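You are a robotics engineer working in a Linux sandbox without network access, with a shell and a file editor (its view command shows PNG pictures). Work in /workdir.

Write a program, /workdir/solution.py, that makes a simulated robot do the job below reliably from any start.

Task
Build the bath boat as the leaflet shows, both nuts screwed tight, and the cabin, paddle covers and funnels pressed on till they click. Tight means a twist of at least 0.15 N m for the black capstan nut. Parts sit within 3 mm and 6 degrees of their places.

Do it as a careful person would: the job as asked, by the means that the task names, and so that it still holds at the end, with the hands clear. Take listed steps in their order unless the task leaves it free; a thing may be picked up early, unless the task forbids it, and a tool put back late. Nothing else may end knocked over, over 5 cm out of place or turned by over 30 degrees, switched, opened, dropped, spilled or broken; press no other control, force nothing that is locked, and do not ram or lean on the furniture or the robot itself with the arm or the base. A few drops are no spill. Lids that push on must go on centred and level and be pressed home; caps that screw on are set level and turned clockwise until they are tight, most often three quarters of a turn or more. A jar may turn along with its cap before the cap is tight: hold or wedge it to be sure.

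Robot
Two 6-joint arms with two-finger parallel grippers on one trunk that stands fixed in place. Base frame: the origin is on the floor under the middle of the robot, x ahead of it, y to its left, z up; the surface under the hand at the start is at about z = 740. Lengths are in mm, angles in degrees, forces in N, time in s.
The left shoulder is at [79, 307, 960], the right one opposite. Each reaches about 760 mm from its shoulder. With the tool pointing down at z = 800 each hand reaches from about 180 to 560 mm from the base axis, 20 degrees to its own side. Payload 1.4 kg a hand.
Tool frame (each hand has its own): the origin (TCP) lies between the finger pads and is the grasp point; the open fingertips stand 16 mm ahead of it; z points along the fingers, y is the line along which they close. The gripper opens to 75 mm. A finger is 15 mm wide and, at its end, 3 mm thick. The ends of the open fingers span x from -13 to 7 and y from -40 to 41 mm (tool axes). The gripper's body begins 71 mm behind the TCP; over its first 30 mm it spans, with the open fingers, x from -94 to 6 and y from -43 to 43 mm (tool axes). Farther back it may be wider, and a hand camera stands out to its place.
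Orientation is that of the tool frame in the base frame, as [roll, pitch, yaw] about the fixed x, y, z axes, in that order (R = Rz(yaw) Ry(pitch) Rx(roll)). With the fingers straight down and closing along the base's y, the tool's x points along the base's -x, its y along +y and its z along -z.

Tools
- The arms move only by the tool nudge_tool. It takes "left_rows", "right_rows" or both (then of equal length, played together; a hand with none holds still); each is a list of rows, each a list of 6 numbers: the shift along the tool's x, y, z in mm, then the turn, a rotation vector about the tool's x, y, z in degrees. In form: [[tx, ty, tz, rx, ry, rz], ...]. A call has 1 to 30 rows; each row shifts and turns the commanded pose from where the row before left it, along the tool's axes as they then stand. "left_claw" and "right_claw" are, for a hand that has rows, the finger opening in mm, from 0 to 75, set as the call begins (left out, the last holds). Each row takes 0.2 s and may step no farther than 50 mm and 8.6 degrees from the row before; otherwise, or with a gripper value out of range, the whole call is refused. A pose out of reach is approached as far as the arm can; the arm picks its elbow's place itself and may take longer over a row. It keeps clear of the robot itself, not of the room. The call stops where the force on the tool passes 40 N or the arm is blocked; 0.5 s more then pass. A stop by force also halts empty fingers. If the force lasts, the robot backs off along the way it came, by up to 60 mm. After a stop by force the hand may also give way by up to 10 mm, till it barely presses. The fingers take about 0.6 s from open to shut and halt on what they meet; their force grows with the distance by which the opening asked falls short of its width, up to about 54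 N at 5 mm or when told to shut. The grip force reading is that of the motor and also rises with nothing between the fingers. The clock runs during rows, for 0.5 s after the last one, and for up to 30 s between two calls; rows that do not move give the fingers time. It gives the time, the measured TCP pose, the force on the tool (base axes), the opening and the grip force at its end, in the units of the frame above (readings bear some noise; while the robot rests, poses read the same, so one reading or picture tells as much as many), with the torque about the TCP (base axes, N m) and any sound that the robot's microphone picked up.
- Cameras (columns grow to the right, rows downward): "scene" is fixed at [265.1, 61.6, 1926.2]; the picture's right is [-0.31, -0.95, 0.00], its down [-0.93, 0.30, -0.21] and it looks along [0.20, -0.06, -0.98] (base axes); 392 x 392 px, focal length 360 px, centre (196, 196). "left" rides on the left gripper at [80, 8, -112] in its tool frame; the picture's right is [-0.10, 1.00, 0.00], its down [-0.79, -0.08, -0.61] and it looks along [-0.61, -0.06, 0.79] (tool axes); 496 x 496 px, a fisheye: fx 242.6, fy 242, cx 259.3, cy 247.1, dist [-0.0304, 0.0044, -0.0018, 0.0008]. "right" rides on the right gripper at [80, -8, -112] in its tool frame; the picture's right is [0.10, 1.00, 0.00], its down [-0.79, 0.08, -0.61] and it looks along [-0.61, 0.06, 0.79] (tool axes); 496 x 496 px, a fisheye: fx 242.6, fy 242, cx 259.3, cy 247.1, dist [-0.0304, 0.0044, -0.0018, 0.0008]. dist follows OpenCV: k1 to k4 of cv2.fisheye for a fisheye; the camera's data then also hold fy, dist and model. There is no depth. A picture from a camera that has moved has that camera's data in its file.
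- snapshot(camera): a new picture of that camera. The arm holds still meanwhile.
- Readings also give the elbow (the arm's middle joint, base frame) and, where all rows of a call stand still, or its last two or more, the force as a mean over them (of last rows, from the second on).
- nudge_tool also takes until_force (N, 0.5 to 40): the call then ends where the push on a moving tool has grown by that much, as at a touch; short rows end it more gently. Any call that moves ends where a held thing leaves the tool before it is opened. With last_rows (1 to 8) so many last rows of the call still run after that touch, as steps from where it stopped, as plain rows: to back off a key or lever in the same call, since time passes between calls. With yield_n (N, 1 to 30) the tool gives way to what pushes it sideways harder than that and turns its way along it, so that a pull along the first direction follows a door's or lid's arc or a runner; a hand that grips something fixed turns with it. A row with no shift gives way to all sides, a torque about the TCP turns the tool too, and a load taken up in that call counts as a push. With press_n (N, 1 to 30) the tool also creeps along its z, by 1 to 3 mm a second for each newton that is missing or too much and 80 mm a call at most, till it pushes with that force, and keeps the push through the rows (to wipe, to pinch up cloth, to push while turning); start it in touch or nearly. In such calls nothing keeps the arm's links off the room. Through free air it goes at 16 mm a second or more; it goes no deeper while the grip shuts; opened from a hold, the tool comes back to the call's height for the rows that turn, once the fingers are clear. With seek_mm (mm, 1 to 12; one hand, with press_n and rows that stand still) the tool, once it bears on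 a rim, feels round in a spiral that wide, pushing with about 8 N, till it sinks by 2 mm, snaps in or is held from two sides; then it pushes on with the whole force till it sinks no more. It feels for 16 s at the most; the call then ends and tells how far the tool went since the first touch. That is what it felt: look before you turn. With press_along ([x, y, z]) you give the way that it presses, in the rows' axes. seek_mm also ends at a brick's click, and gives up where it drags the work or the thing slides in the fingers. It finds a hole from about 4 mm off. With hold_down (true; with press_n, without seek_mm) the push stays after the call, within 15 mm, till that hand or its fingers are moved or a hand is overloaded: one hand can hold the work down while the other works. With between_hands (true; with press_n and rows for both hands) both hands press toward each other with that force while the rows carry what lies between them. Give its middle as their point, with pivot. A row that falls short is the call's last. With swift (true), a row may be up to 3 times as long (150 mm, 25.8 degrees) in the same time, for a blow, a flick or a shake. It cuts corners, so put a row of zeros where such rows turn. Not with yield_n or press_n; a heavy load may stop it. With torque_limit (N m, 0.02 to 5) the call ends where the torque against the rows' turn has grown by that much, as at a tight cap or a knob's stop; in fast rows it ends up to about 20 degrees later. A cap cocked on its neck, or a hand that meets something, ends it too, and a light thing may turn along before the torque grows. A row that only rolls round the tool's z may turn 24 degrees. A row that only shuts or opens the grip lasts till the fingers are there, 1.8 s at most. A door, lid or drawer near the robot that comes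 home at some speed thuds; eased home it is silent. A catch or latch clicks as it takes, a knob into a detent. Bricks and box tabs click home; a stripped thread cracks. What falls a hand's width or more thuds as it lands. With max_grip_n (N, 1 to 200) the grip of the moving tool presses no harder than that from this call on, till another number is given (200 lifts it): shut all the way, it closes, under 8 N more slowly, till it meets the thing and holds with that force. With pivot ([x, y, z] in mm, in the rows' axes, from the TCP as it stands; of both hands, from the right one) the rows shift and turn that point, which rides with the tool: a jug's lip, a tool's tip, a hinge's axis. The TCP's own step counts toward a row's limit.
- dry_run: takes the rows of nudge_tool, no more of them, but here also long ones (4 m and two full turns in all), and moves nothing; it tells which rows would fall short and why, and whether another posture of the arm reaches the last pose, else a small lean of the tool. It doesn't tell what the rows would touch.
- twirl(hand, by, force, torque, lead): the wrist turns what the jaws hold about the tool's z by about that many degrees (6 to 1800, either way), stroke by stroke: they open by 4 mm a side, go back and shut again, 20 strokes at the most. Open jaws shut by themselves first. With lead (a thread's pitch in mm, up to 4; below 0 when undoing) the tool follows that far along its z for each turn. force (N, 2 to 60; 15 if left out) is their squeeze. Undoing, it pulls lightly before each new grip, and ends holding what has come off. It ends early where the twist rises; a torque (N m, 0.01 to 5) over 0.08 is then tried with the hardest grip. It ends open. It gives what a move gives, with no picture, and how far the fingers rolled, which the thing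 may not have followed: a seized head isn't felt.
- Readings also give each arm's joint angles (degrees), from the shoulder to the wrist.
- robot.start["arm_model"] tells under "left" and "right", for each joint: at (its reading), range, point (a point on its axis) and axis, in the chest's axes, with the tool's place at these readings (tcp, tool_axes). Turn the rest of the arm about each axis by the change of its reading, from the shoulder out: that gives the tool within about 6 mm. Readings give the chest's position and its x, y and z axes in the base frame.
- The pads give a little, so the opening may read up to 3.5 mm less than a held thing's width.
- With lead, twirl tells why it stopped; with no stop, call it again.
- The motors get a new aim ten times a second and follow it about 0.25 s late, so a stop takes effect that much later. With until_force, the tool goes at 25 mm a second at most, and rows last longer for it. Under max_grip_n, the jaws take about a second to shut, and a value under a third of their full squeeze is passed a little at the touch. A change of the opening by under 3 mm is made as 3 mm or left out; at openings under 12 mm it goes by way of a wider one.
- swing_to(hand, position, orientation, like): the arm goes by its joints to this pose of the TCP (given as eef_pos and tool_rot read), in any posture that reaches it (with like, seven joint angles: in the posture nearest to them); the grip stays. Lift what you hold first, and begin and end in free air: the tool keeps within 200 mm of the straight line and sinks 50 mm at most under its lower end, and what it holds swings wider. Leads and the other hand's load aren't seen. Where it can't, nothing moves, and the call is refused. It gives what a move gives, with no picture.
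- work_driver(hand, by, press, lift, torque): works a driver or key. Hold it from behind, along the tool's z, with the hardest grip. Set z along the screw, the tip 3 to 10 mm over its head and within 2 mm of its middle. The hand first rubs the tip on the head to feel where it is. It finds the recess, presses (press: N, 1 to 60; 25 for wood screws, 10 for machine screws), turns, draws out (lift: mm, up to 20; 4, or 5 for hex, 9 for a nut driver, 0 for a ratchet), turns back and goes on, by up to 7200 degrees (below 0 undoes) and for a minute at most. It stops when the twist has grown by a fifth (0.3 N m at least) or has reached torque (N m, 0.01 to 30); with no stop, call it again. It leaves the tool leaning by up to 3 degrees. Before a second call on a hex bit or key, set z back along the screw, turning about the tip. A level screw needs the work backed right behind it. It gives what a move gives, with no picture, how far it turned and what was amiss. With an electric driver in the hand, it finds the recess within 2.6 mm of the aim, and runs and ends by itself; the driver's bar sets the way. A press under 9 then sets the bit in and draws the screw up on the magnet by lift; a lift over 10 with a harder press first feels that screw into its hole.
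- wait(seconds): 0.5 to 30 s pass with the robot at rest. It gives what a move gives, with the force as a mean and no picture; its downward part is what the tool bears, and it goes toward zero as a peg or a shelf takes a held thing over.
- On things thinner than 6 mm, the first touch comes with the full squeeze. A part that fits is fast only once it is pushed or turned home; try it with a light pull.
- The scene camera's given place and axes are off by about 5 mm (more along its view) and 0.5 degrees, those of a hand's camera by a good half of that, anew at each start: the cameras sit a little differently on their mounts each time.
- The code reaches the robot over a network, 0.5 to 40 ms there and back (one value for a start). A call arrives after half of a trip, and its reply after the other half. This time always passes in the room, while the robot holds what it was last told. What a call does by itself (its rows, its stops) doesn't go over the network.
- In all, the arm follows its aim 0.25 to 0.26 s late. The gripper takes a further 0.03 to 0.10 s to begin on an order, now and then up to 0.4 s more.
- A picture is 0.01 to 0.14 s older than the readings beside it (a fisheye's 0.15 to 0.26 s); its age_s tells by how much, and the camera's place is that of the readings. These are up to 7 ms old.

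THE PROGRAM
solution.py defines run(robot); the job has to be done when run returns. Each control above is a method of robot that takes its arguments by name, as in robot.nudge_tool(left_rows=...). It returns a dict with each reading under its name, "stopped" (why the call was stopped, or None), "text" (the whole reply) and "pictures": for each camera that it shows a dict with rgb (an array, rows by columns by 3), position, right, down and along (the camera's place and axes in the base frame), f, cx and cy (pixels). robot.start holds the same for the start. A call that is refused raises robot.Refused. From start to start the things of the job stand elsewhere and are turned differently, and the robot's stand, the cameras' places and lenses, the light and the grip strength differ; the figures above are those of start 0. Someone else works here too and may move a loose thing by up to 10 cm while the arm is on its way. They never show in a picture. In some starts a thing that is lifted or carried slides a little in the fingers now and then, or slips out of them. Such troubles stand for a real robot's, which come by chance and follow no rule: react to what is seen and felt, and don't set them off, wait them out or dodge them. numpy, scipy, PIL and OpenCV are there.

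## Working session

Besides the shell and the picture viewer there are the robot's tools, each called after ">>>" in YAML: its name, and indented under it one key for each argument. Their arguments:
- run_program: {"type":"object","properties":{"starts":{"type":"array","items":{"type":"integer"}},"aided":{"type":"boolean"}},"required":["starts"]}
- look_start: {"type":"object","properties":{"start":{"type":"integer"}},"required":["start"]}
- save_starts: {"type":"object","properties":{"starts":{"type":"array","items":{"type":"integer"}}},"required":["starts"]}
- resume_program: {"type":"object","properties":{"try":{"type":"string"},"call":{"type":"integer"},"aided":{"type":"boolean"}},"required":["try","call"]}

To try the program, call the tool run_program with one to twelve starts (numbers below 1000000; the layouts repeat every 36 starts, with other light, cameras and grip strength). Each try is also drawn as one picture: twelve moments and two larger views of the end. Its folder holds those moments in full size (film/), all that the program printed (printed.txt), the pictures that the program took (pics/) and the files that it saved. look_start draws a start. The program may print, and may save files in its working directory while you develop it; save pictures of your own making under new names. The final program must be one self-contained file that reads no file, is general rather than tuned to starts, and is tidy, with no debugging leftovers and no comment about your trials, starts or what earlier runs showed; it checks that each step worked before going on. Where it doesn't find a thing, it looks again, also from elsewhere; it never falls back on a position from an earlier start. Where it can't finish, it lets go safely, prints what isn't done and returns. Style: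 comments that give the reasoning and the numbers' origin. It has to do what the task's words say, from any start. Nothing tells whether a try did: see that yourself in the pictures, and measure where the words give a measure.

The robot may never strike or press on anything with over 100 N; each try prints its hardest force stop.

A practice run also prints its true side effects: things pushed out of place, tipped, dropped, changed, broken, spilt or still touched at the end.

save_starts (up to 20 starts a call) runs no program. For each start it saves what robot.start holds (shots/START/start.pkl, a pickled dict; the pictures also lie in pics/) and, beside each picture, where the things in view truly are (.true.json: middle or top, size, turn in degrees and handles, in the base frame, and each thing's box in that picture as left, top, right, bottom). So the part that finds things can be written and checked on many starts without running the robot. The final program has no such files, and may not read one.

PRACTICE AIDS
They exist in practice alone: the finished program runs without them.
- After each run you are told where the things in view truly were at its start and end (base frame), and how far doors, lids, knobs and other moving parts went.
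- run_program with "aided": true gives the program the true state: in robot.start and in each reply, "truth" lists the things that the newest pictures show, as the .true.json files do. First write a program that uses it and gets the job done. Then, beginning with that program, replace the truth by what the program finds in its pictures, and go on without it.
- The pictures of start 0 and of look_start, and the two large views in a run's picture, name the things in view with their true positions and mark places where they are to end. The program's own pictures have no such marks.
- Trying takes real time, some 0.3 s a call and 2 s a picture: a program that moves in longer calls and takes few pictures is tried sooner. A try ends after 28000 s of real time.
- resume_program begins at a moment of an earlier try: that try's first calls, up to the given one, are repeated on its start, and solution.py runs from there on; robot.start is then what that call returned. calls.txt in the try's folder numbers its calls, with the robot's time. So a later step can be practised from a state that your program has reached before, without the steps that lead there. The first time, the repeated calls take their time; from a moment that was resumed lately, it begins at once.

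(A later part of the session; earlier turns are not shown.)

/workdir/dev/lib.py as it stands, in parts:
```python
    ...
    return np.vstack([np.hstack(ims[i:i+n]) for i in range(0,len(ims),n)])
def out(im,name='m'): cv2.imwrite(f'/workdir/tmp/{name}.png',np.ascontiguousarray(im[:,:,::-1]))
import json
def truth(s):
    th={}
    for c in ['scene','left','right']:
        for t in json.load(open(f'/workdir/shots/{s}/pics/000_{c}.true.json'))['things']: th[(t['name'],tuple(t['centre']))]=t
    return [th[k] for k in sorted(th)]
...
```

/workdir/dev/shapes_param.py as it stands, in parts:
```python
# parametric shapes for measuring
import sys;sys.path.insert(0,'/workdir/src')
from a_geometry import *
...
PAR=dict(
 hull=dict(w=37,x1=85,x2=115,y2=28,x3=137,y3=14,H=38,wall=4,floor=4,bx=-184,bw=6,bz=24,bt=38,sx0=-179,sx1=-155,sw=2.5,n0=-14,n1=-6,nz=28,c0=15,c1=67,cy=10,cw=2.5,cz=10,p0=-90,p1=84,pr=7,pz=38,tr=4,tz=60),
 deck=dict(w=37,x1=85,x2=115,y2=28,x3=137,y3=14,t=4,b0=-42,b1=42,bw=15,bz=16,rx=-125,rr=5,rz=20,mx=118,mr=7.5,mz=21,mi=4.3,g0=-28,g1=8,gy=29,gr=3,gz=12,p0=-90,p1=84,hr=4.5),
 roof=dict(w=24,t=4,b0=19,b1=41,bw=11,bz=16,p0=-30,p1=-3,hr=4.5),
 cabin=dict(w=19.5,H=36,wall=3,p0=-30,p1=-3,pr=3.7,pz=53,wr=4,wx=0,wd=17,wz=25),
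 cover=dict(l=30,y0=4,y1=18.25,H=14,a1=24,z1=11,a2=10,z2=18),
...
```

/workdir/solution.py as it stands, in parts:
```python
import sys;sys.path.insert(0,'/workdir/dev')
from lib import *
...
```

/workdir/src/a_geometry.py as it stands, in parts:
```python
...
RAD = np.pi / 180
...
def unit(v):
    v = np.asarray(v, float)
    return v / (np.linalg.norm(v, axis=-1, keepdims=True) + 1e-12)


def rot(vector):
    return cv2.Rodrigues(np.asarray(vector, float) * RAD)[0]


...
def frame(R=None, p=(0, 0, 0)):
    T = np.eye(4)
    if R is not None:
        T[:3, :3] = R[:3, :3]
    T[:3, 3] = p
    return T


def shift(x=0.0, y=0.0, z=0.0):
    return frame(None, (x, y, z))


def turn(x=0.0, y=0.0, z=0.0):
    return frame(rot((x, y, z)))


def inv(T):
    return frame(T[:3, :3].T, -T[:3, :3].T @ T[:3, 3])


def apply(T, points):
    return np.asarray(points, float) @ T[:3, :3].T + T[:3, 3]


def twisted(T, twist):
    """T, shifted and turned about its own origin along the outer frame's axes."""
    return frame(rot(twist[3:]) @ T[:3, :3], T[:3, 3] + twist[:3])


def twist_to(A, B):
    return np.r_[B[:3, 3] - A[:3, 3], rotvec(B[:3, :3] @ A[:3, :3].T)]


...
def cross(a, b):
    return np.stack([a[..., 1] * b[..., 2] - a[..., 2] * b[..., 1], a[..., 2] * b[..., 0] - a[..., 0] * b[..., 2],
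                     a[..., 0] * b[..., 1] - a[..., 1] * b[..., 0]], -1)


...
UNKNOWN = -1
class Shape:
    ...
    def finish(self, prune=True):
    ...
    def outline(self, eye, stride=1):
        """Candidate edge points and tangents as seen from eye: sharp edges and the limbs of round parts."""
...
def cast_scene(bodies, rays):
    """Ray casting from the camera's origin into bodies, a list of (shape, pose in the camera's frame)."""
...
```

```bash
cd /workdir; cat > src/c_vision.py <<'E'
from a_geometry import *

# -------------------------------------------------------------------- vision

TABLE_Z = 740.0
TABLE_RGB = np.array([170.0, 150.0, 123.0])   # pictures are scaled so that the table has this colour

# Per colour: chroma (red - green, blue - green, both over the brightness), its spread,
# and the range of brightness relative to the table's.
PAINT = {
    TABLE: ((0.135, -0.18), 0.05, (0.3, 1.5)), BLUE: ((-0.45, 0.68), 0.2, (0.1, 1.2)),
    BROWN: ((0.6, -0.42), 0.1, (0.15, 1.1)), ORANGE: ((0.88, -0.55), 0.14, (0.25, 1.3)),
    YELLOW: ((0.36, -0.9), 0.14, (0.3, 1.4)), TEAL: ((-0.9, -0.18), 0.2, (0.1, 1.1)),
    GREEN: ((-0.8, -0.85), 0.2, (0.12, 1.2)), RED: ((1.55, -0.1), 0.25, (0.15, 1.2)),
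    PURPLE: ((0.52, 0.85), 0.2, (0.15, 1.0)), WHITE: ((0.06, -0.08), 0.05, (0.45, 1.8)),
    CREAM: ((0.12, -0.24), 0.06, (0.4, 1.7)), STEEL: ((0.06, -0.08), 0.05, (0.35, 1.5)),
    BLACK: ((0.06, -0.06), 0.12, (0.03, 0.48)), WOOD: ((0.42, -0.36), 0.08, (0.2, 1.2)),
    PANE: ((-0.25, 0.15), 0.25, (0.08, 0.6)), HAND: ((0.06, -0.06), 0.12, (0.03, 0.5)),
}
SATURATED = (BLUE, BROWN, ORANGE, YELLOW, TEAL, GREEN, RED, PURPLE)


def chroma(rgb):
    light = rgb.mean(-1) + 3
    return (rgb[..., 0] - rgb[..., 1]) / light, (rgb[..., 2] - rgb[..., 1]) / light, light / TABLE_RGB.mean()


def likeness(features, colour):
    """0 to 1: how well pixels match a colour. Sheen pales a saturated colour towards grey."""
    if colour == STRIPED:
        return np.maximum(likeness(features, RED), likeness(features, WHITE))
    u, v, light = features
    (cu, cv), spread, (darkest, brightest) = PAINT[colour]
    amount = 1.0
    if colour in SATURATED:
        amount = np.clip((u * cu + v * cv) / (cu * cu + cv * cv), 0.6, 1.35)
    off = ((u - amount * cu) ** 2 + (v - amount * cv) ** 2) / spread ** 2
    off = off + (np.maximum(np.maximum(darkest - light, light - brightest), 0) / 0.08) ** 2
    return 1 / (1 + off * off / 8)


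class Picture:
    """One picture with its lens. self.T is the camera's pose (x right, y down, z ahead)."""

    def __init__(self, data):
        self.focal = np.array([data['f'], data.get('fy', data['f'])], float)
        self.centre = np.array([data['cx'], data['cy']], float)
        self.dist = np.array(data['dist'], float) if 'dist' in data else None
        axes = Rotation.from_matrix(np.c_[data['right'], data['down'], data['along']]).as_matrix()
        self.T = frame(axes, data['position'])
        self.raw = np.asarray(data['rgb'])
        self.size = self.raw.shape[0]
        self.rgb = self.raw.astype(np.float32) * (TABLE_RGB / self.table_colour()).astype(np.float32)
        self.maps = {}

    def table_colour(self):
        pixels = self.raw[::4, ::4].reshape(-1, 3).astype(float)
        u, v, light = chroma(pixels)
        guess = np.array(PAINT[TABLE][0])
        for radius in (0.12, 0.07, 0.05):
            near = (np.hypot(u - guess[0], v - guess[1]) < radius) & (light > 0.45)
            if near.sum() < 200:
                return TABLE_RGB
            guess = np.array([np.median(u[near]), np.median(v[near])])
        return np.median(pixels[near], axis=0)

    def project(self, X):
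        """Pixels of points given in the camera's frame."""
        if self.dist is None:
            return self.centre + self.focal * X[..., :2] / np.maximum(X[..., 2:], 1e-3)
        r = np.hypot(X[..., 0], X[..., 1]) + 1e-9
        theta = np.arctan2(r, X[..., 2])
        t2, k = np.minimum(theta * theta, 2), self.dist
        return self.centre + self.focal * X[..., :2] * (theta * (1 + t2 * (k[0] + t2 * (k[1] + t2 * (k[2] + t2 * k[3])))) / r)[..., None]

    def rays(self, pixels):
        xy = (np.asarray(pixels, float) - self.centre) / self.focal
        if self.dist is None:
            return unit(np.concatenate([xy, np.ones_like(xy[..., :1])], -1))
        bent = np.linalg.norm(xy, axis=-1, keepdims=True) + 1e-9
        theta, k = bent, self.dist
        for _ in range(5):
            t2 = theta * theta
            theta = bent / (1 + t2 * (k[0] + t2 * (k[1] + t2 * (k[2] + t2 * k[3]))))
        return np.concatenate([xy * np.sin(theta) / bent, np.cos(theta)], -1)

    def shows(self, pixels, margin=5):
        inside = (pixels.min(-1) > margin) & (pixels.max(-1) < self.size - 1 - margin)
        if self.dist is not None:
            inside &= np.linalg.norm(pixels - self.centre, axis=-1) < 252 - margin   # the fisheye's circle
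        return inside

    def sample(self, pixels, image=None):
        flat = pixels.reshape(len(pixels), -1, 2).astype(np.float32)
        image = self.rgb if image is None else image
        values = cv2.remap(image, flat, None, cv2.INTER_LINEAR, borderMode=cv2.BORDER_REPLICATE)
        return values.reshape(pixels.shape[:-1] + image.shape[2:])

    def likeness(self, colour):
        if colour not in self.maps:
            if 'chroma' not in self.maps:
                self.maps['chroma'] = chroma(cv2.GaussianBlur(self.rgb, (0, 0), 0.7))
            self.maps[colour] = likeness(self.maps['chroma'], colour).astype(np.float32)
        return self.maps[colour]


class Edges:
    """The edge points of a shape that a picture should show, with the colours on both sides."""

    def __init__(self, picture, shape, T, others=(), spacing=1.5):
        scale = picture.focal[0] / max(np.linalg.norm(apply(T, shape.middle)), 90)
        stride = max(1, int(spacing / (scale * shape.spacing)))
        point, tangent, concave = shape.outline(-T[:3, :3].T @ T[:3, 3], stride)
        P = apply(T, point)
        keep = picture.shows(picture.project(P)) & (P[:, 2] > 5)
        bodies = [(shape, T)] + list(others)
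        distance = np.linalg.norm(P, axis=1)
        keep[keep] = cast_scene(bodies, unit(P[keep]))[0] > distance[keep] - 0.7
        point, tangent, concave, P, distance = point[keep], tangent[keep], concave[keep], P[keep], distance[keep]
        pixel = picture.project(P)
        along = picture.project(P + 0.1 * tangent @ T[:3, :3].T) - pixel
        length = np.linalg.norm(along, axis=1) * 10 * shape.spacing * stride
        normal = unit(along)[:, ::-1] * [1, -1]
        sides = picture.rays(np.r_[pixel - 1.2 * normal, pixel + 1.2 * normal])
        depth, colour, owner = (x.reshape(2, -1) for x in cast_scene(bodies, sides))
        # Drop points that something nearer borders on, and those that aren't on this shape's skin.
        keep = ~((owner > 0) & (depth < distance - 2)).any(0) & (owner == 0).any(0)
        self.index = np.flatnonzero(keep)
        self.point, self.tangent, self.colour = point[keep], tangent[keep], colour[:, keep]
        self.border = self.colour[0] != self.colour[1]
        self.weight = (np.minimum(length, 6) * np.where(concave, 0.25, 1))[keep] * np.where(self.border, 1, 0.6)
        self.place(picture, T)

    def place(self, picture, T):
        P, tangent = apply(T, self.point), self.tangent @ T[:3, :3].T
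        self.pixel = picture.project(P)
        self.normal = unit(picture.project(P + 0.1 * tangent) - self.pixel)[:, ::-1] * [1, -1]
        across = unit(cross(P, tangent))
        gain = 10 * ((picture.project(P + 0.1 * across) - self.pixel) * self.normal).sum(1, keepdims=True)
        self.jacobian = gain * np.c_[across, cross(P - T[:3, 3], across) * RAD]

    def search(self, picture, reach):
        """For each point, the offset (px) of the best edge along its normal and a 0 to 1 trust in it."""
        step = 0.5 if reach < 5 else 1.0
        lag = int(round(2 / step))
        s = np.arange(-int(reach / step) - lag, int(reach / step) + lag + 1) * step
        line = self.pixel[:, None] + s[:, None] * self.normal[:, None]
        aside = 0.7 * self.normal[:, None, ::-1] * [1, -1]
        profile = (picture.sample(line + aside) + picture.sample(line - aside)) / 2
        features = chroma(profile)
        like = np.zeros((2,) + profile.shape[:2])
        for colour in set(self.colour.ravel()) - {UNKNOWN}:
            rows = (self.colour == colour).any(0)
            match = np.zeros(profile.shape[:2])
            match[rows] = likeness([f[rows] for f in features], colour)
            for side in (0, 1):
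                like[side] += match * (self.colour[side] == colour)[:, None]
                free = (self.colour[side] == UNKNOWN) & (self.colour[1 - side] == colour)
                like[side][free] = 1 - (0.85 if colour in SATURATED else 0.5) * match[free]
        fits = (0.08 + like[0][:, :-2 * lag]) * (0.08 + like[1][:, 2 * lag:])
        # Shadow and shading scale a colour. The direction in colour space that best tells the two sides
        # apart (Fisher's) therefore discounts both, and a shadow beside an edge doesn't shift it.
        before, after = profile[:, :-2 * lag], profile[:, 2 * lag:]
        direction = after - before
        spread_a, spread_b = 0.1 * before, 0.1 * after
        noise = 5.0 ** 2
        aa, bb, ab = noise + (spread_a ** 2).sum(-1), noise + (spread_b ** 2).sum(-1), (spread_a * spread_b).sum(-1)
        da, db, det = (direction * spread_a).sum(-1), (direction * spread_b).sum(-1), aa * bb - ab * ab
        direction = (direction - spread_a * ((bb * da - ab * db) / det)[..., None]
                     - spread_b * ((aa * db - ab * da) / det)[..., None]) / noise
        direction /= np.sqrt(np.maximum((direction * (after - before)).sum(-1), 1e-6))[..., None]
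        half = max(1, lag // 2)
        slope = profile[:, 2 * half:] - profile[:, :-2 * half]
        n = fits.shape[1]
        left, mid, right = ((slope[:, lag - half + k:lag - half + k + n] * direction).sum(-1) for k in (-1, 0, 1))
        peak = (mid >= left) & (mid > right) & (mid > 0)
        strength = np.where(peak, mid * mid / (mid * mid + np.where(self.border, 1.0, 0.25)[:, None]), 0) * fits
        s = s[lag:-lag]
        best = np.argmax(strength * np.exp(-0.5 * (s / (0.7 * reach)) ** 2), axis=1)
        rows = np.arange(len(best))
        left, mid, right = left[rows, best], mid[rows, best], right[rows, best]
        fraction = np.clip(0.5 * (right - left) / np.maximum(2 * mid - left - right, 1e-6), -0.5, 0.5)
        return s[best] + step * fraction, np.minimum(strength[rows, best], 1)


class Fit:
    """A pose in the camera's frame, its information matrix and the share of the outline that matched."""

    def __init__(self, T, information, score, length):
        self.T, self.information, self.score, self.length = T, information, score, length


def fit_pose(picture, shape, T, prior, others=(), reaches=(6, 4, 2.5, 2), anchor=None, spacing=1.5):
    """Pull a shape's outline onto the picture's edges. prior is the information that ties it to anchor."""
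    anchor = T if anchor is None else anchor
    edges = None
    for k, reach in enumerate(reaches):
        if edges is None or k == len(reaches) - 1 or moved > 1.5:
            edges, moved = Edges(picture, shape, T, others, spacing if reach < 5 else max(spacing, 3)), 0
        else:
            edges.place(picture, T)
        if len(edges.point) < 8:
            return Fit(T, np.zeros((6, 6)), 0.0, 0.0)
        offset, trust = edges.search(picture, reach)
        J, step = edges.jacobian, np.zeros(6)
        for width in np.geomspace(0.6 * reach, max(0.45, 0.18 * reach), 6):
            # Edge errors are about 0.4 px and alike over some 8 px of outline.
            weight = edges.weight * trust / (1 + ((offset - J @ step) / width) ** 2) ** 1.5 / (8 * 0.4 ** 2)
            information = (J.T * weight) @ J
            step = np.linalg.solve(information + prior + 1e-6 * np.eye(6),
                                   J.T @ (weight * offset) + prior @ twist_to(T, anchor))
        moved += np.abs(J @ step).max()
        T = twisted(T, step)
    good = trust * np.exp(-0.5 * ((offset - J @ step) / 0.7) ** 2)
    weight = edges.weight * np.where(edges.border, 1, 0.35)
    return Fit(T, information, float(weight @ good / weight.sum()), float(weight.sum()))


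def slide_match(picture, shape, T, reach, others=()):
    """Slide the outline over the colour map by up to reach px; returns the best score and the pose for it."""
    edges = Edges(picture, shape, T, others, 4)
    use = edges.border
    if use.sum() < 6:
        return -1.0, T
    step = 1 if reach < 10 else 2
    grid = np.stack(np.meshgrid(*[np.arange(-reach, reach + 1, step)] * 2), -1).reshape(-1, 2)
    total = np.zeros(len(grid))
    for side, sign in ((0, -1), (1, 1)):
        for colour in set(edges.colour[side][use]) - {UNKNOWN}:
            rows = use & (edges.colour[side] == colour)
            at, out = edges.pixel[rows, None] + grid, 1.8 * sign * edges.normal[rows, None]
            like = picture.likeness(colour)
            total += edges.weight[rows] @ (picture.sample(at + out, like) - picture.sample(at - out, like))
    total /= edges.weight[use].sum()
    best = np.argmax(total - 0.1 * (grid ** 2).sum(1) / reach ** 2)
    here = edges.pixel[use].mean(0)
    a, b = picture.rays(np.array([here, here + grid[best]]))
    return float(total[best]), frame(rot(np.cross(a, b) / RAD)) @ T
E
cat > dev/vis.py <<'E'
import sys;sys.path[:0]=['/workdir/src','/workdir/dev']
from c_vision import *
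import pickle,json,time
np.set_printoptions(precision=2, suppress=True, linewidth=170)
def overlay(pic,items,N=400,centre=None,half=None,others=(),res=False):
    Es=[Edges(pic,s,T,[x for x in list(items)+list(others) if x[0] is not s or x[1] is not T],1.0) for s,T in items]
    if centre is None:
        px=np.vstack([e.pixel for e in Es]+([] if len(Es[0].pixel) else [np.array([[0,0],[495,495.]])]));centre=(px.min(0)+px.max(0))/2;half=(px.max(0)-px.min(0)).max()/2+10
    k=N/(2*half);M=np.array([[k,0,N/2-k*centre[0]],[0,k,N/2-k*centre[1]]])
    im=cv2.warpAffine(np.clip(pic.rgb*1.15,0,255).astype(np.uint8),M,(N,N),flags=cv2.INTER_CUBIC)
    for e in Es:
        for p,b in zip(e.pixel@M[:,:2].T+M[:,2],e.border):
            x,y=int(round(p[0])),int(round(p[1]))
            if 0<=x<N and 0<=y<N: im[y,x]=(255,0,255) if b else (0,255,255)
    return im
def grid(ims,n):
    ims=list(ims)
    while len(ims)%n: ims.append(np.zeros_like(ims[0]))
    return np.vstack([np.hstack(ims[i:i+n]) for i in range(0,len(ims),n)])
def out(im,name='m'): cv2.imwrite(f'/workdir/tmp/{name}.png',np.ascontiguousarray(im[:,:,::-1]))
def label(im,t): cv2.putText(im,t,(3,14),0,0.45,(255,255,0),1,cv2.LINE_AA);return im
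def truth(s):
    th={}
    for c in ['scene','left','right']:
        for t in json.load(open(f'/workdir/shots/{s}/pics/000_{c}.true.json'))['things']: th[(t['name'],tuple(t['centre']))]=t
    return [th[k] for k in sorted(th)]
E
cat > dev/boot.py <<'E'
from vis import *
import shapes_param as sp
def key(t):
    n=t['name'].split()[-1]
    return n
def true_poses(t,shape):
    c=np.array(t['centre']);n=key(t);Z=turn(z=t['yaw'])
    if n=='wheels': return [frame(Z,c)]
    if t['tilt']==0: Rs=[Z]
    elif n=='funnel': Rs=[turn(z=a)@turn(y=90) for a in range(0,360,20)]
    elif n=='cabin': Rs=[Z@turn(x=a) for a in(90,-90)]
    elif n=='rudder': Rs=[Z@turn(x=a) for a in(82,-82)]
    if n=='cover': Rs=[Z,Z@turn(z=180)]
    if n=='mast': return [frame(Z,c-[0,0,39.5])]
    return [frame(R,c)@shift(*-shape.middle) for R in Rs]
if __name__=='__main__':
  data={}
  for run,h,s in (('006_start2','right',2),('007_start3','left',3)):
    log,pics=pickle.load(open(f'/workdir/runs/{run}/{h}.pkl','rb'))
    for i,p in enumerate(pics):
        pic=Picture(p)
        for t in truth(s):
            n=key(t)
            if n=='deck' and s==2: t['centre']=[492,73,751]
            if not (p['tag']==f"{n}{int(t['centre'][0])}" or (n in('hull','deck') and p['tag'].startswith(n))): continue
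            kw=dict(col=RED) if t['name'].startswith('red') else {}
            shape=getattr(sp,n)(sp.PAR[n],**kw).finish()
            best=[]
            for W in true_poses(t,shape):
                sc,T=slide_match(pic,shape,inv(pic.T)@W,30)
                best.append((sc,T))
            best.sort(key=lambda x:-x[0]);fs=[]
            for sc,T in best[:3]:
                fs.append(fit_pose(pic,shape,T,np.diag([.02]*3+[.1]*3),reaches=(10,8,6,4,3,2.5)))
            f=max(fs,key=lambda f:f.score)
            data.setdefault(n,[]).append(dict(p=p,T=f.T,score=f.score,kw=kw,run=run,i=i,t=t))
  pickle.dump(data,open('/workdir/tmp/boot.pkl','wb'))
  for n,d in data.items(): print(n,np.array([x['score'] for x in d]))
E
cd dev; time python3 boot.py; python3 - <<'E'
from vis import *
import shapes_param as sp
data=pickle.load(open('/workdir/tmp/boot.pkl','rb'));ims=[]
for n,d in data.items():
    d=sorted(d,key=lambda x:-x['score'])
    for x in (d[0],d[len(d)//2]) if n not in('nut','ring') else d[:1]: ims.append(overlay(Picture(x['p']),[(getattr(sp,n)(sp.PAR[n],**x['kw']).finish(),x['T'])],330))
out(grid(ims,6))
E
```

```text
wheelhouse [0.42 0.36 0.16 0.4  0.58]
wheels [0.28 0.32 0.26 0.22 0.19]
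bar [0.42 0.37 0.34 0.35 0.46]
cabin [0.43 0.42 0.03 0.12 0.33]
mast [0.77 0.44 0.39 0.48 0.55]
funnel [0.35 0.38 0.32 0.52 0.49 0.55 0.56 0.46 0.56 0.57]
rudder [0.6  0.57 0.59 0.61 0.63]
hull [0.65 0.69 0.6  0.32 0.43 0.67 0.44 0.86 0.46 0.47 0.77 0.76 0.61 0.81 0.62 0.63 0.52 0.51 0.83 0.63 0.63 0.57 0.63 0.87 0.64 0.59 0.47 0.71 0.81 0.69 0.55 0.36 0.65
 0.48 0.71]
deck [0.54 0.5  0.33 0.49 0.67 0.34 0.42 0.51 0.44 0.55 0.75 0.44 0.65 0.31 0.57 0.68 0.3  0.41 0.28 0.59 0.62 0.26 0.41 0.2  0.5  0.57 0.32 0.6  0.13 0.5  0.45 0.34 0.62
 0.49 0.32]
nut [0.55 0.52 0.4  0.44 0.55 0.56 0.56]
cover [0.66 0.53 0.54 0.55 0.59 0.53 0.65 0.75 0.58 0.32 0.66 0.65 0.58 0.54]
ring [0.59 0.52 0.44 0.43 0.57 0.55 0.51]
roof [0.86 0.59 0.5  0.65 0.82 0.84 0.74]
real	0m23.249s
user	0m28.555s
sys	0m0.799s
```

View /workdir/tmp/m.png

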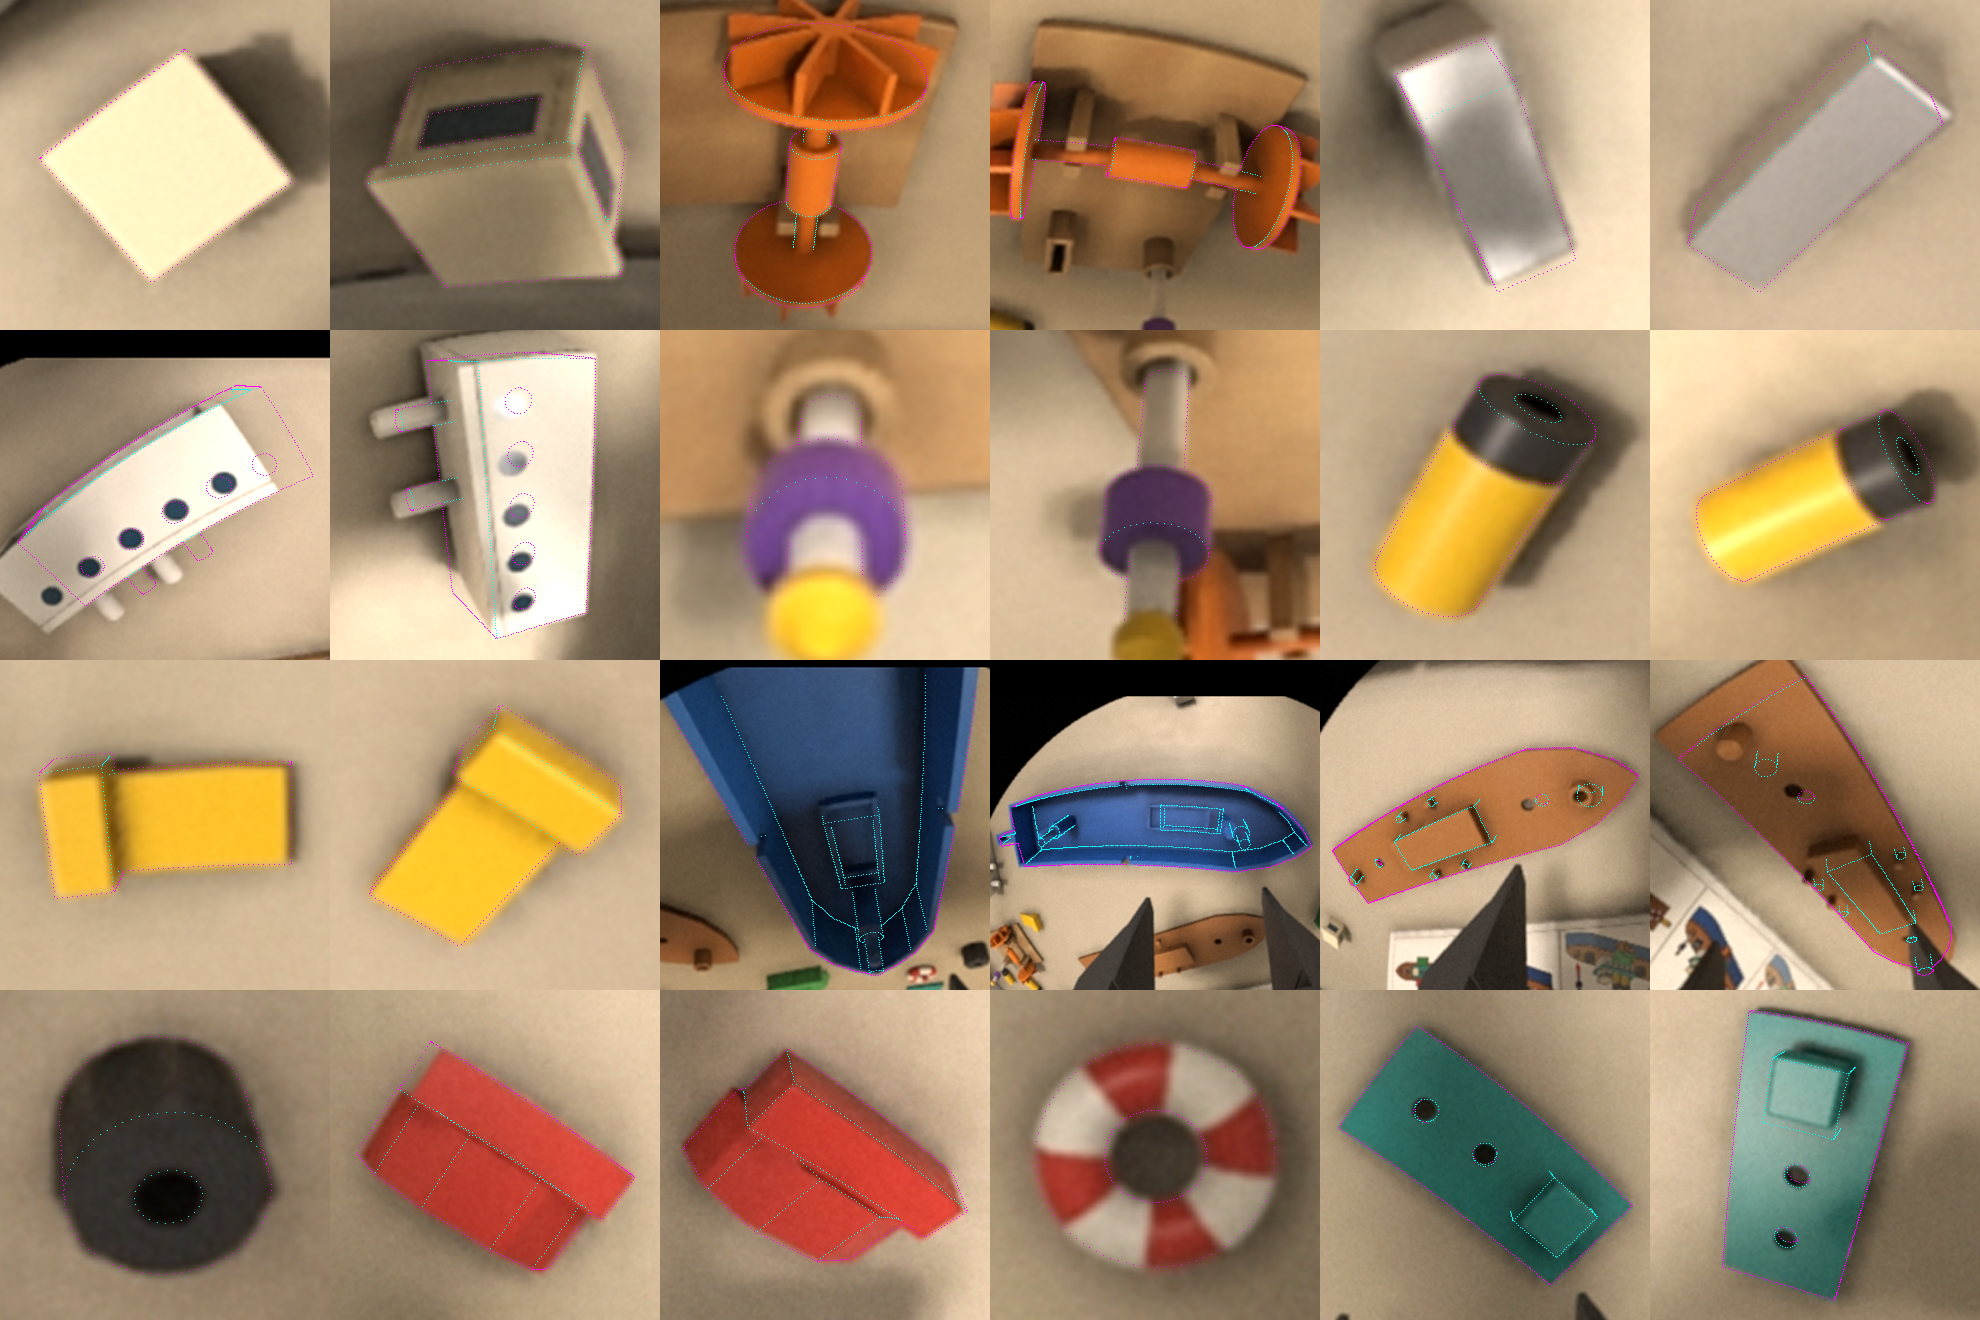

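```bash
cd /workdir/dev; cat > measure.py <<'E'
from vis import *
import shapes_param as sp, os
from scipy.spatial import cKDTree
def variants(n,P,kw):
    f=getattr(sp,n);base=f(P,**kw).finish();V=[]
    for k in P:
        for e in (1e-3,-1e-3):
            Q=dict(P);Q[k]+=e;s=f(Q,**kw)
            s.edges=np.vstack(s.edges) if s.edges else np.zeros((0,6));s.tubes=np.vstack(s.tubes) if s.tubes else np.zeros((0,7))
            if len(s.edges)==len(base.real) and len(s.tubes)==len(base.tubes): break
        s.edges=s.edges[base.real];s.concave=base.concave;V.append((s,e))
    return base,V
def measure(n,P,D,sched,fixed=(),minscore=0.0,prior=np.diag([.01]*3+[.05]*3)):
    P={k:float(v) for k,v in P.items()};keys=list(P)
    for x in D: x.setdefault('pic',Picture(x['p']))
    for reach in sched:
        cache={};H=np.diag([1e6 if k in fixed else 0.3 for k in keys]);g=np.zeros(len(keys));back=[]
        for x in D:
            kk=str(x['kw'])
            if kk not in cache: cache[kk]=variants(n,P,x['kw'])
            base,V=cache[kk];pic=x['pic'];oth=x['others'](x) if 'others' in x else ()
            f=fit_pose(pic,base,x['T'],prior,oth,reaches=(reach,min(reach,2.5)));x['T']=T=f.T;x['score']=f.score;x['info']=f.information
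            if f.score<minscore: continue
            e=Edges(pic,base,T,oth,1.0)
            if len(e.point)<10: continue
            off,tr=e.search(pic,reach);eye=-T[:3,:3].T@T[:3,3];p0=base.outline(eye)[0];idx=cKDTree(p0).query(e.point)[1]
            Jp=np.array([((((s.outline(eye)[0][idx]-p0[idx])/eps)@T[:3,:3].T)*e.jacobian[:,:3]).sum(1) for s,eps in V]).T
            w=e.weight*tr/(1+(off/(0.4*reach))**2)**1.5/(8*.16);J=e.jacobian
            A=np.linalg.inv((J.T*w)@J+prior);B=(J.T*w)@Jp;b=J.T@(w*off)
            H=H+(Jp.T*w)@Jp-B.T@A@B;g=g+Jp.T@(w*off)-B.T@A@b;back.append((x,A,B,b))
        d=np.linalg.solve(H,g)
        for k,v in zip(keys,d): P[k]+=v
        for x,A,B,b in back: x['T']=twisted(x['T'],A@(b-B@d))
    sd=np.sqrt(np.diag(np.linalg.inv(H)))
    print(n,' '.join(f'{k}={P[k]:.2f}'+(f'({s:.1f})' if s>0.15 else '') for k,s in zip(keys,sd)));print('  ',np.array([x['score'] for x in D]))
    return P
def save(data,PAR):
    for d in data.values():
        for x in d: x.pop('pic',0)
    pickle.dump((data,PAR),open('/workdir/tmp/meas.pkl','wb'))
if __name__=='__main__':
    data=pickle.load(open('/workdir/tmp/boot.pkl','rb'));PAR=dict(sp.PAR)
    PAR['hull'].update(p1=79,c0=9,c1=62);PAR['deck'].update(p1=79,mx=115)
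    for n in data:
        if n in('cabin',): continue
        PAR[n]=measure(n,PAR[n],data[n],(7,6,5,4,4,3,3,2,2),minscore=0.45 if n in('hull','deck') else 0.2,fixed=dict(hull=['w'],deck=['w'],roof=[],nut=[],ring=[],wheels=['d0'],mast=['zb','z3','kr']).get(n,[]))
    save(data,PAR)
E
export OMP_NUM_THREADS=1 OPENBLAS_NUM_THREADS=1; time python3 measure.py
```

```text
wheelhouse w=14.02 z=25.56(0.4) H=27.83(0.4) pw=8.98 p0=12.19(0.3) p1=21.08(0.4)
   [0.46 0.38 0.17 0.43 0.59]
wheels ar=2.82 hr=6.38 hl=14.20(0.2) d0=39.00 d1=42.29
   [0.3  0.33 0.29 0.25 0.2 ]
bar w=8.63 H=19.41(0.4)
   [0.75 0.74 0.37 0.34 0.54]
mast r=3.62 zb=14.00 z0=45.73(0.9) z1=57.03(0.9) z2=70.00(1.8) z3=77.00 kr=5.00
   [0.78 0.44 0.4  0.5  0.53]
funnel r=10.69 b=32.39 h=5.05(0.2)
   [0.34 0.36 0.36 0.6  0.49 0.54 0.55 0.38 0.6  0.54]
rudder bl=11.39 bw=0.94 z=35.33 l=13.28 w=6.09
   [0.73 0.68 0.65 0.68 0.73]
hull w=37.00 x1=85.82(0.2) x2=115.24(0.2) y2=28.01 x3=137.54(0.2) y3=13.89 H=38.16 wall=3.90 floor=2.78 bx=-186.84 bw=6.44 bz=24.76 bt=37.93 sx0=-179.38(0.5) sx1=-157.69(0.4) sw=2.32(0.4) n0=-13.08(0.3) n1=-7.07(0.4) nz=28.48(0.5) c0=8.23 c1=62.67(0.2) cy=10.51 cw=2.05 cz=8.33 p0=-89.68 p1=78.54 pr=6.84 pz=37.27 tr=3.69 tz=59.11
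   [0.63 0.71 0.68 0.43 0.55 0.55 0.73 0.87 0.46 0.5  0.77 0.8  0.61 0.86 0.62 0.68 0.56 0.51 0.86 0.63 0.68 0.59 0.62 0.9  0.64 0.65 0.49 0.74 0.85 0.71 0.55 0.42 0.65
 0.56 0.74]
deck w=37.00 x1=85.13(0.3) x2=114.75(0.3) y2=28.21 x3=136.84(0.3) y3=14.24(0.2) t=4.68 b0=-44.12(0.2) b1=39.69 bw=14.87 bz=17.97 rx=-126.78 rr=5.16 rz=19.69 mx=111.96 mr=7.30 mz=18.68 mi=2.47(1.8) g0=-26.13 g1=6.10 gy=29.22 gr=2.32 gz=12.92 p0=-86.29 p1=73.81 hr=4.22
   [0.58 0.53 0.34 0.54 0.69 0.38 0.49 0.56 0.49 0.51 0.76 0.55 0.69 0.43 0.6  0.72 0.5  0.46 0.32 0.59 0.69 0.38 0.4  0.24 0.59 0.71 0.39 0.63 0.46 0.56 0.73 0.4  0.69
 0.51 0.56]
nut r=13.60 h=4.45
   [0.56 0.55 0.44 0.49 0.55 0.62 0.56]
cover l=28.05 y0=3.23 y1=18.29 H=16.38 a1=25.57 z1=10.91 a2=12.13 z2=17.92
   [0.83 0.7  0.76 0.91 0.75 0.88 0.84 0.85 0.87 0.77 0.82 0.85 0.82 0.63]
ring t=5.11
   [0.61 0.54 0.46 0.47 0.55 0.51 0.54]
roof w=23.97 t=4.74 b0=21.60 b1=41.58 bw=10.18 bz=15.40 p0=-30.97 p1=-2.95 hr=4.32
   [0.94 0.74 0.57 0.8  0.92 0.93 0.75]
real	0m44.139s
user	0m43.475s
sys	0m0.645s
```

```bash
cd /workdir/dev; cat > show.py <<'E'
from vis import *
import shapes_param as sp
data,PAR=pickle.load(open('/workdir/tmp/meas.pkl','rb'));ims=[]
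for n in sys.argv[3:]:
    n,_,sel=n.partition(':');d=data[n];sel=eval(sel) if sel else range(len(d))
    for i in sel:
        x=d[i];ims.append(label(overlay(Picture(x['p']),[(getattr(sp,n)(PAR[n],**x['kw']).finish(),x['T'])],int(sys.argv[1])),f"{i} {x['score']:.2f}"))
out(grid(ims,int(sys.argv[2])))
E
python3 show.py 640 3 hull:3,13,26,31 deck:1,13,15,22,29
```

```text
(no output)
```

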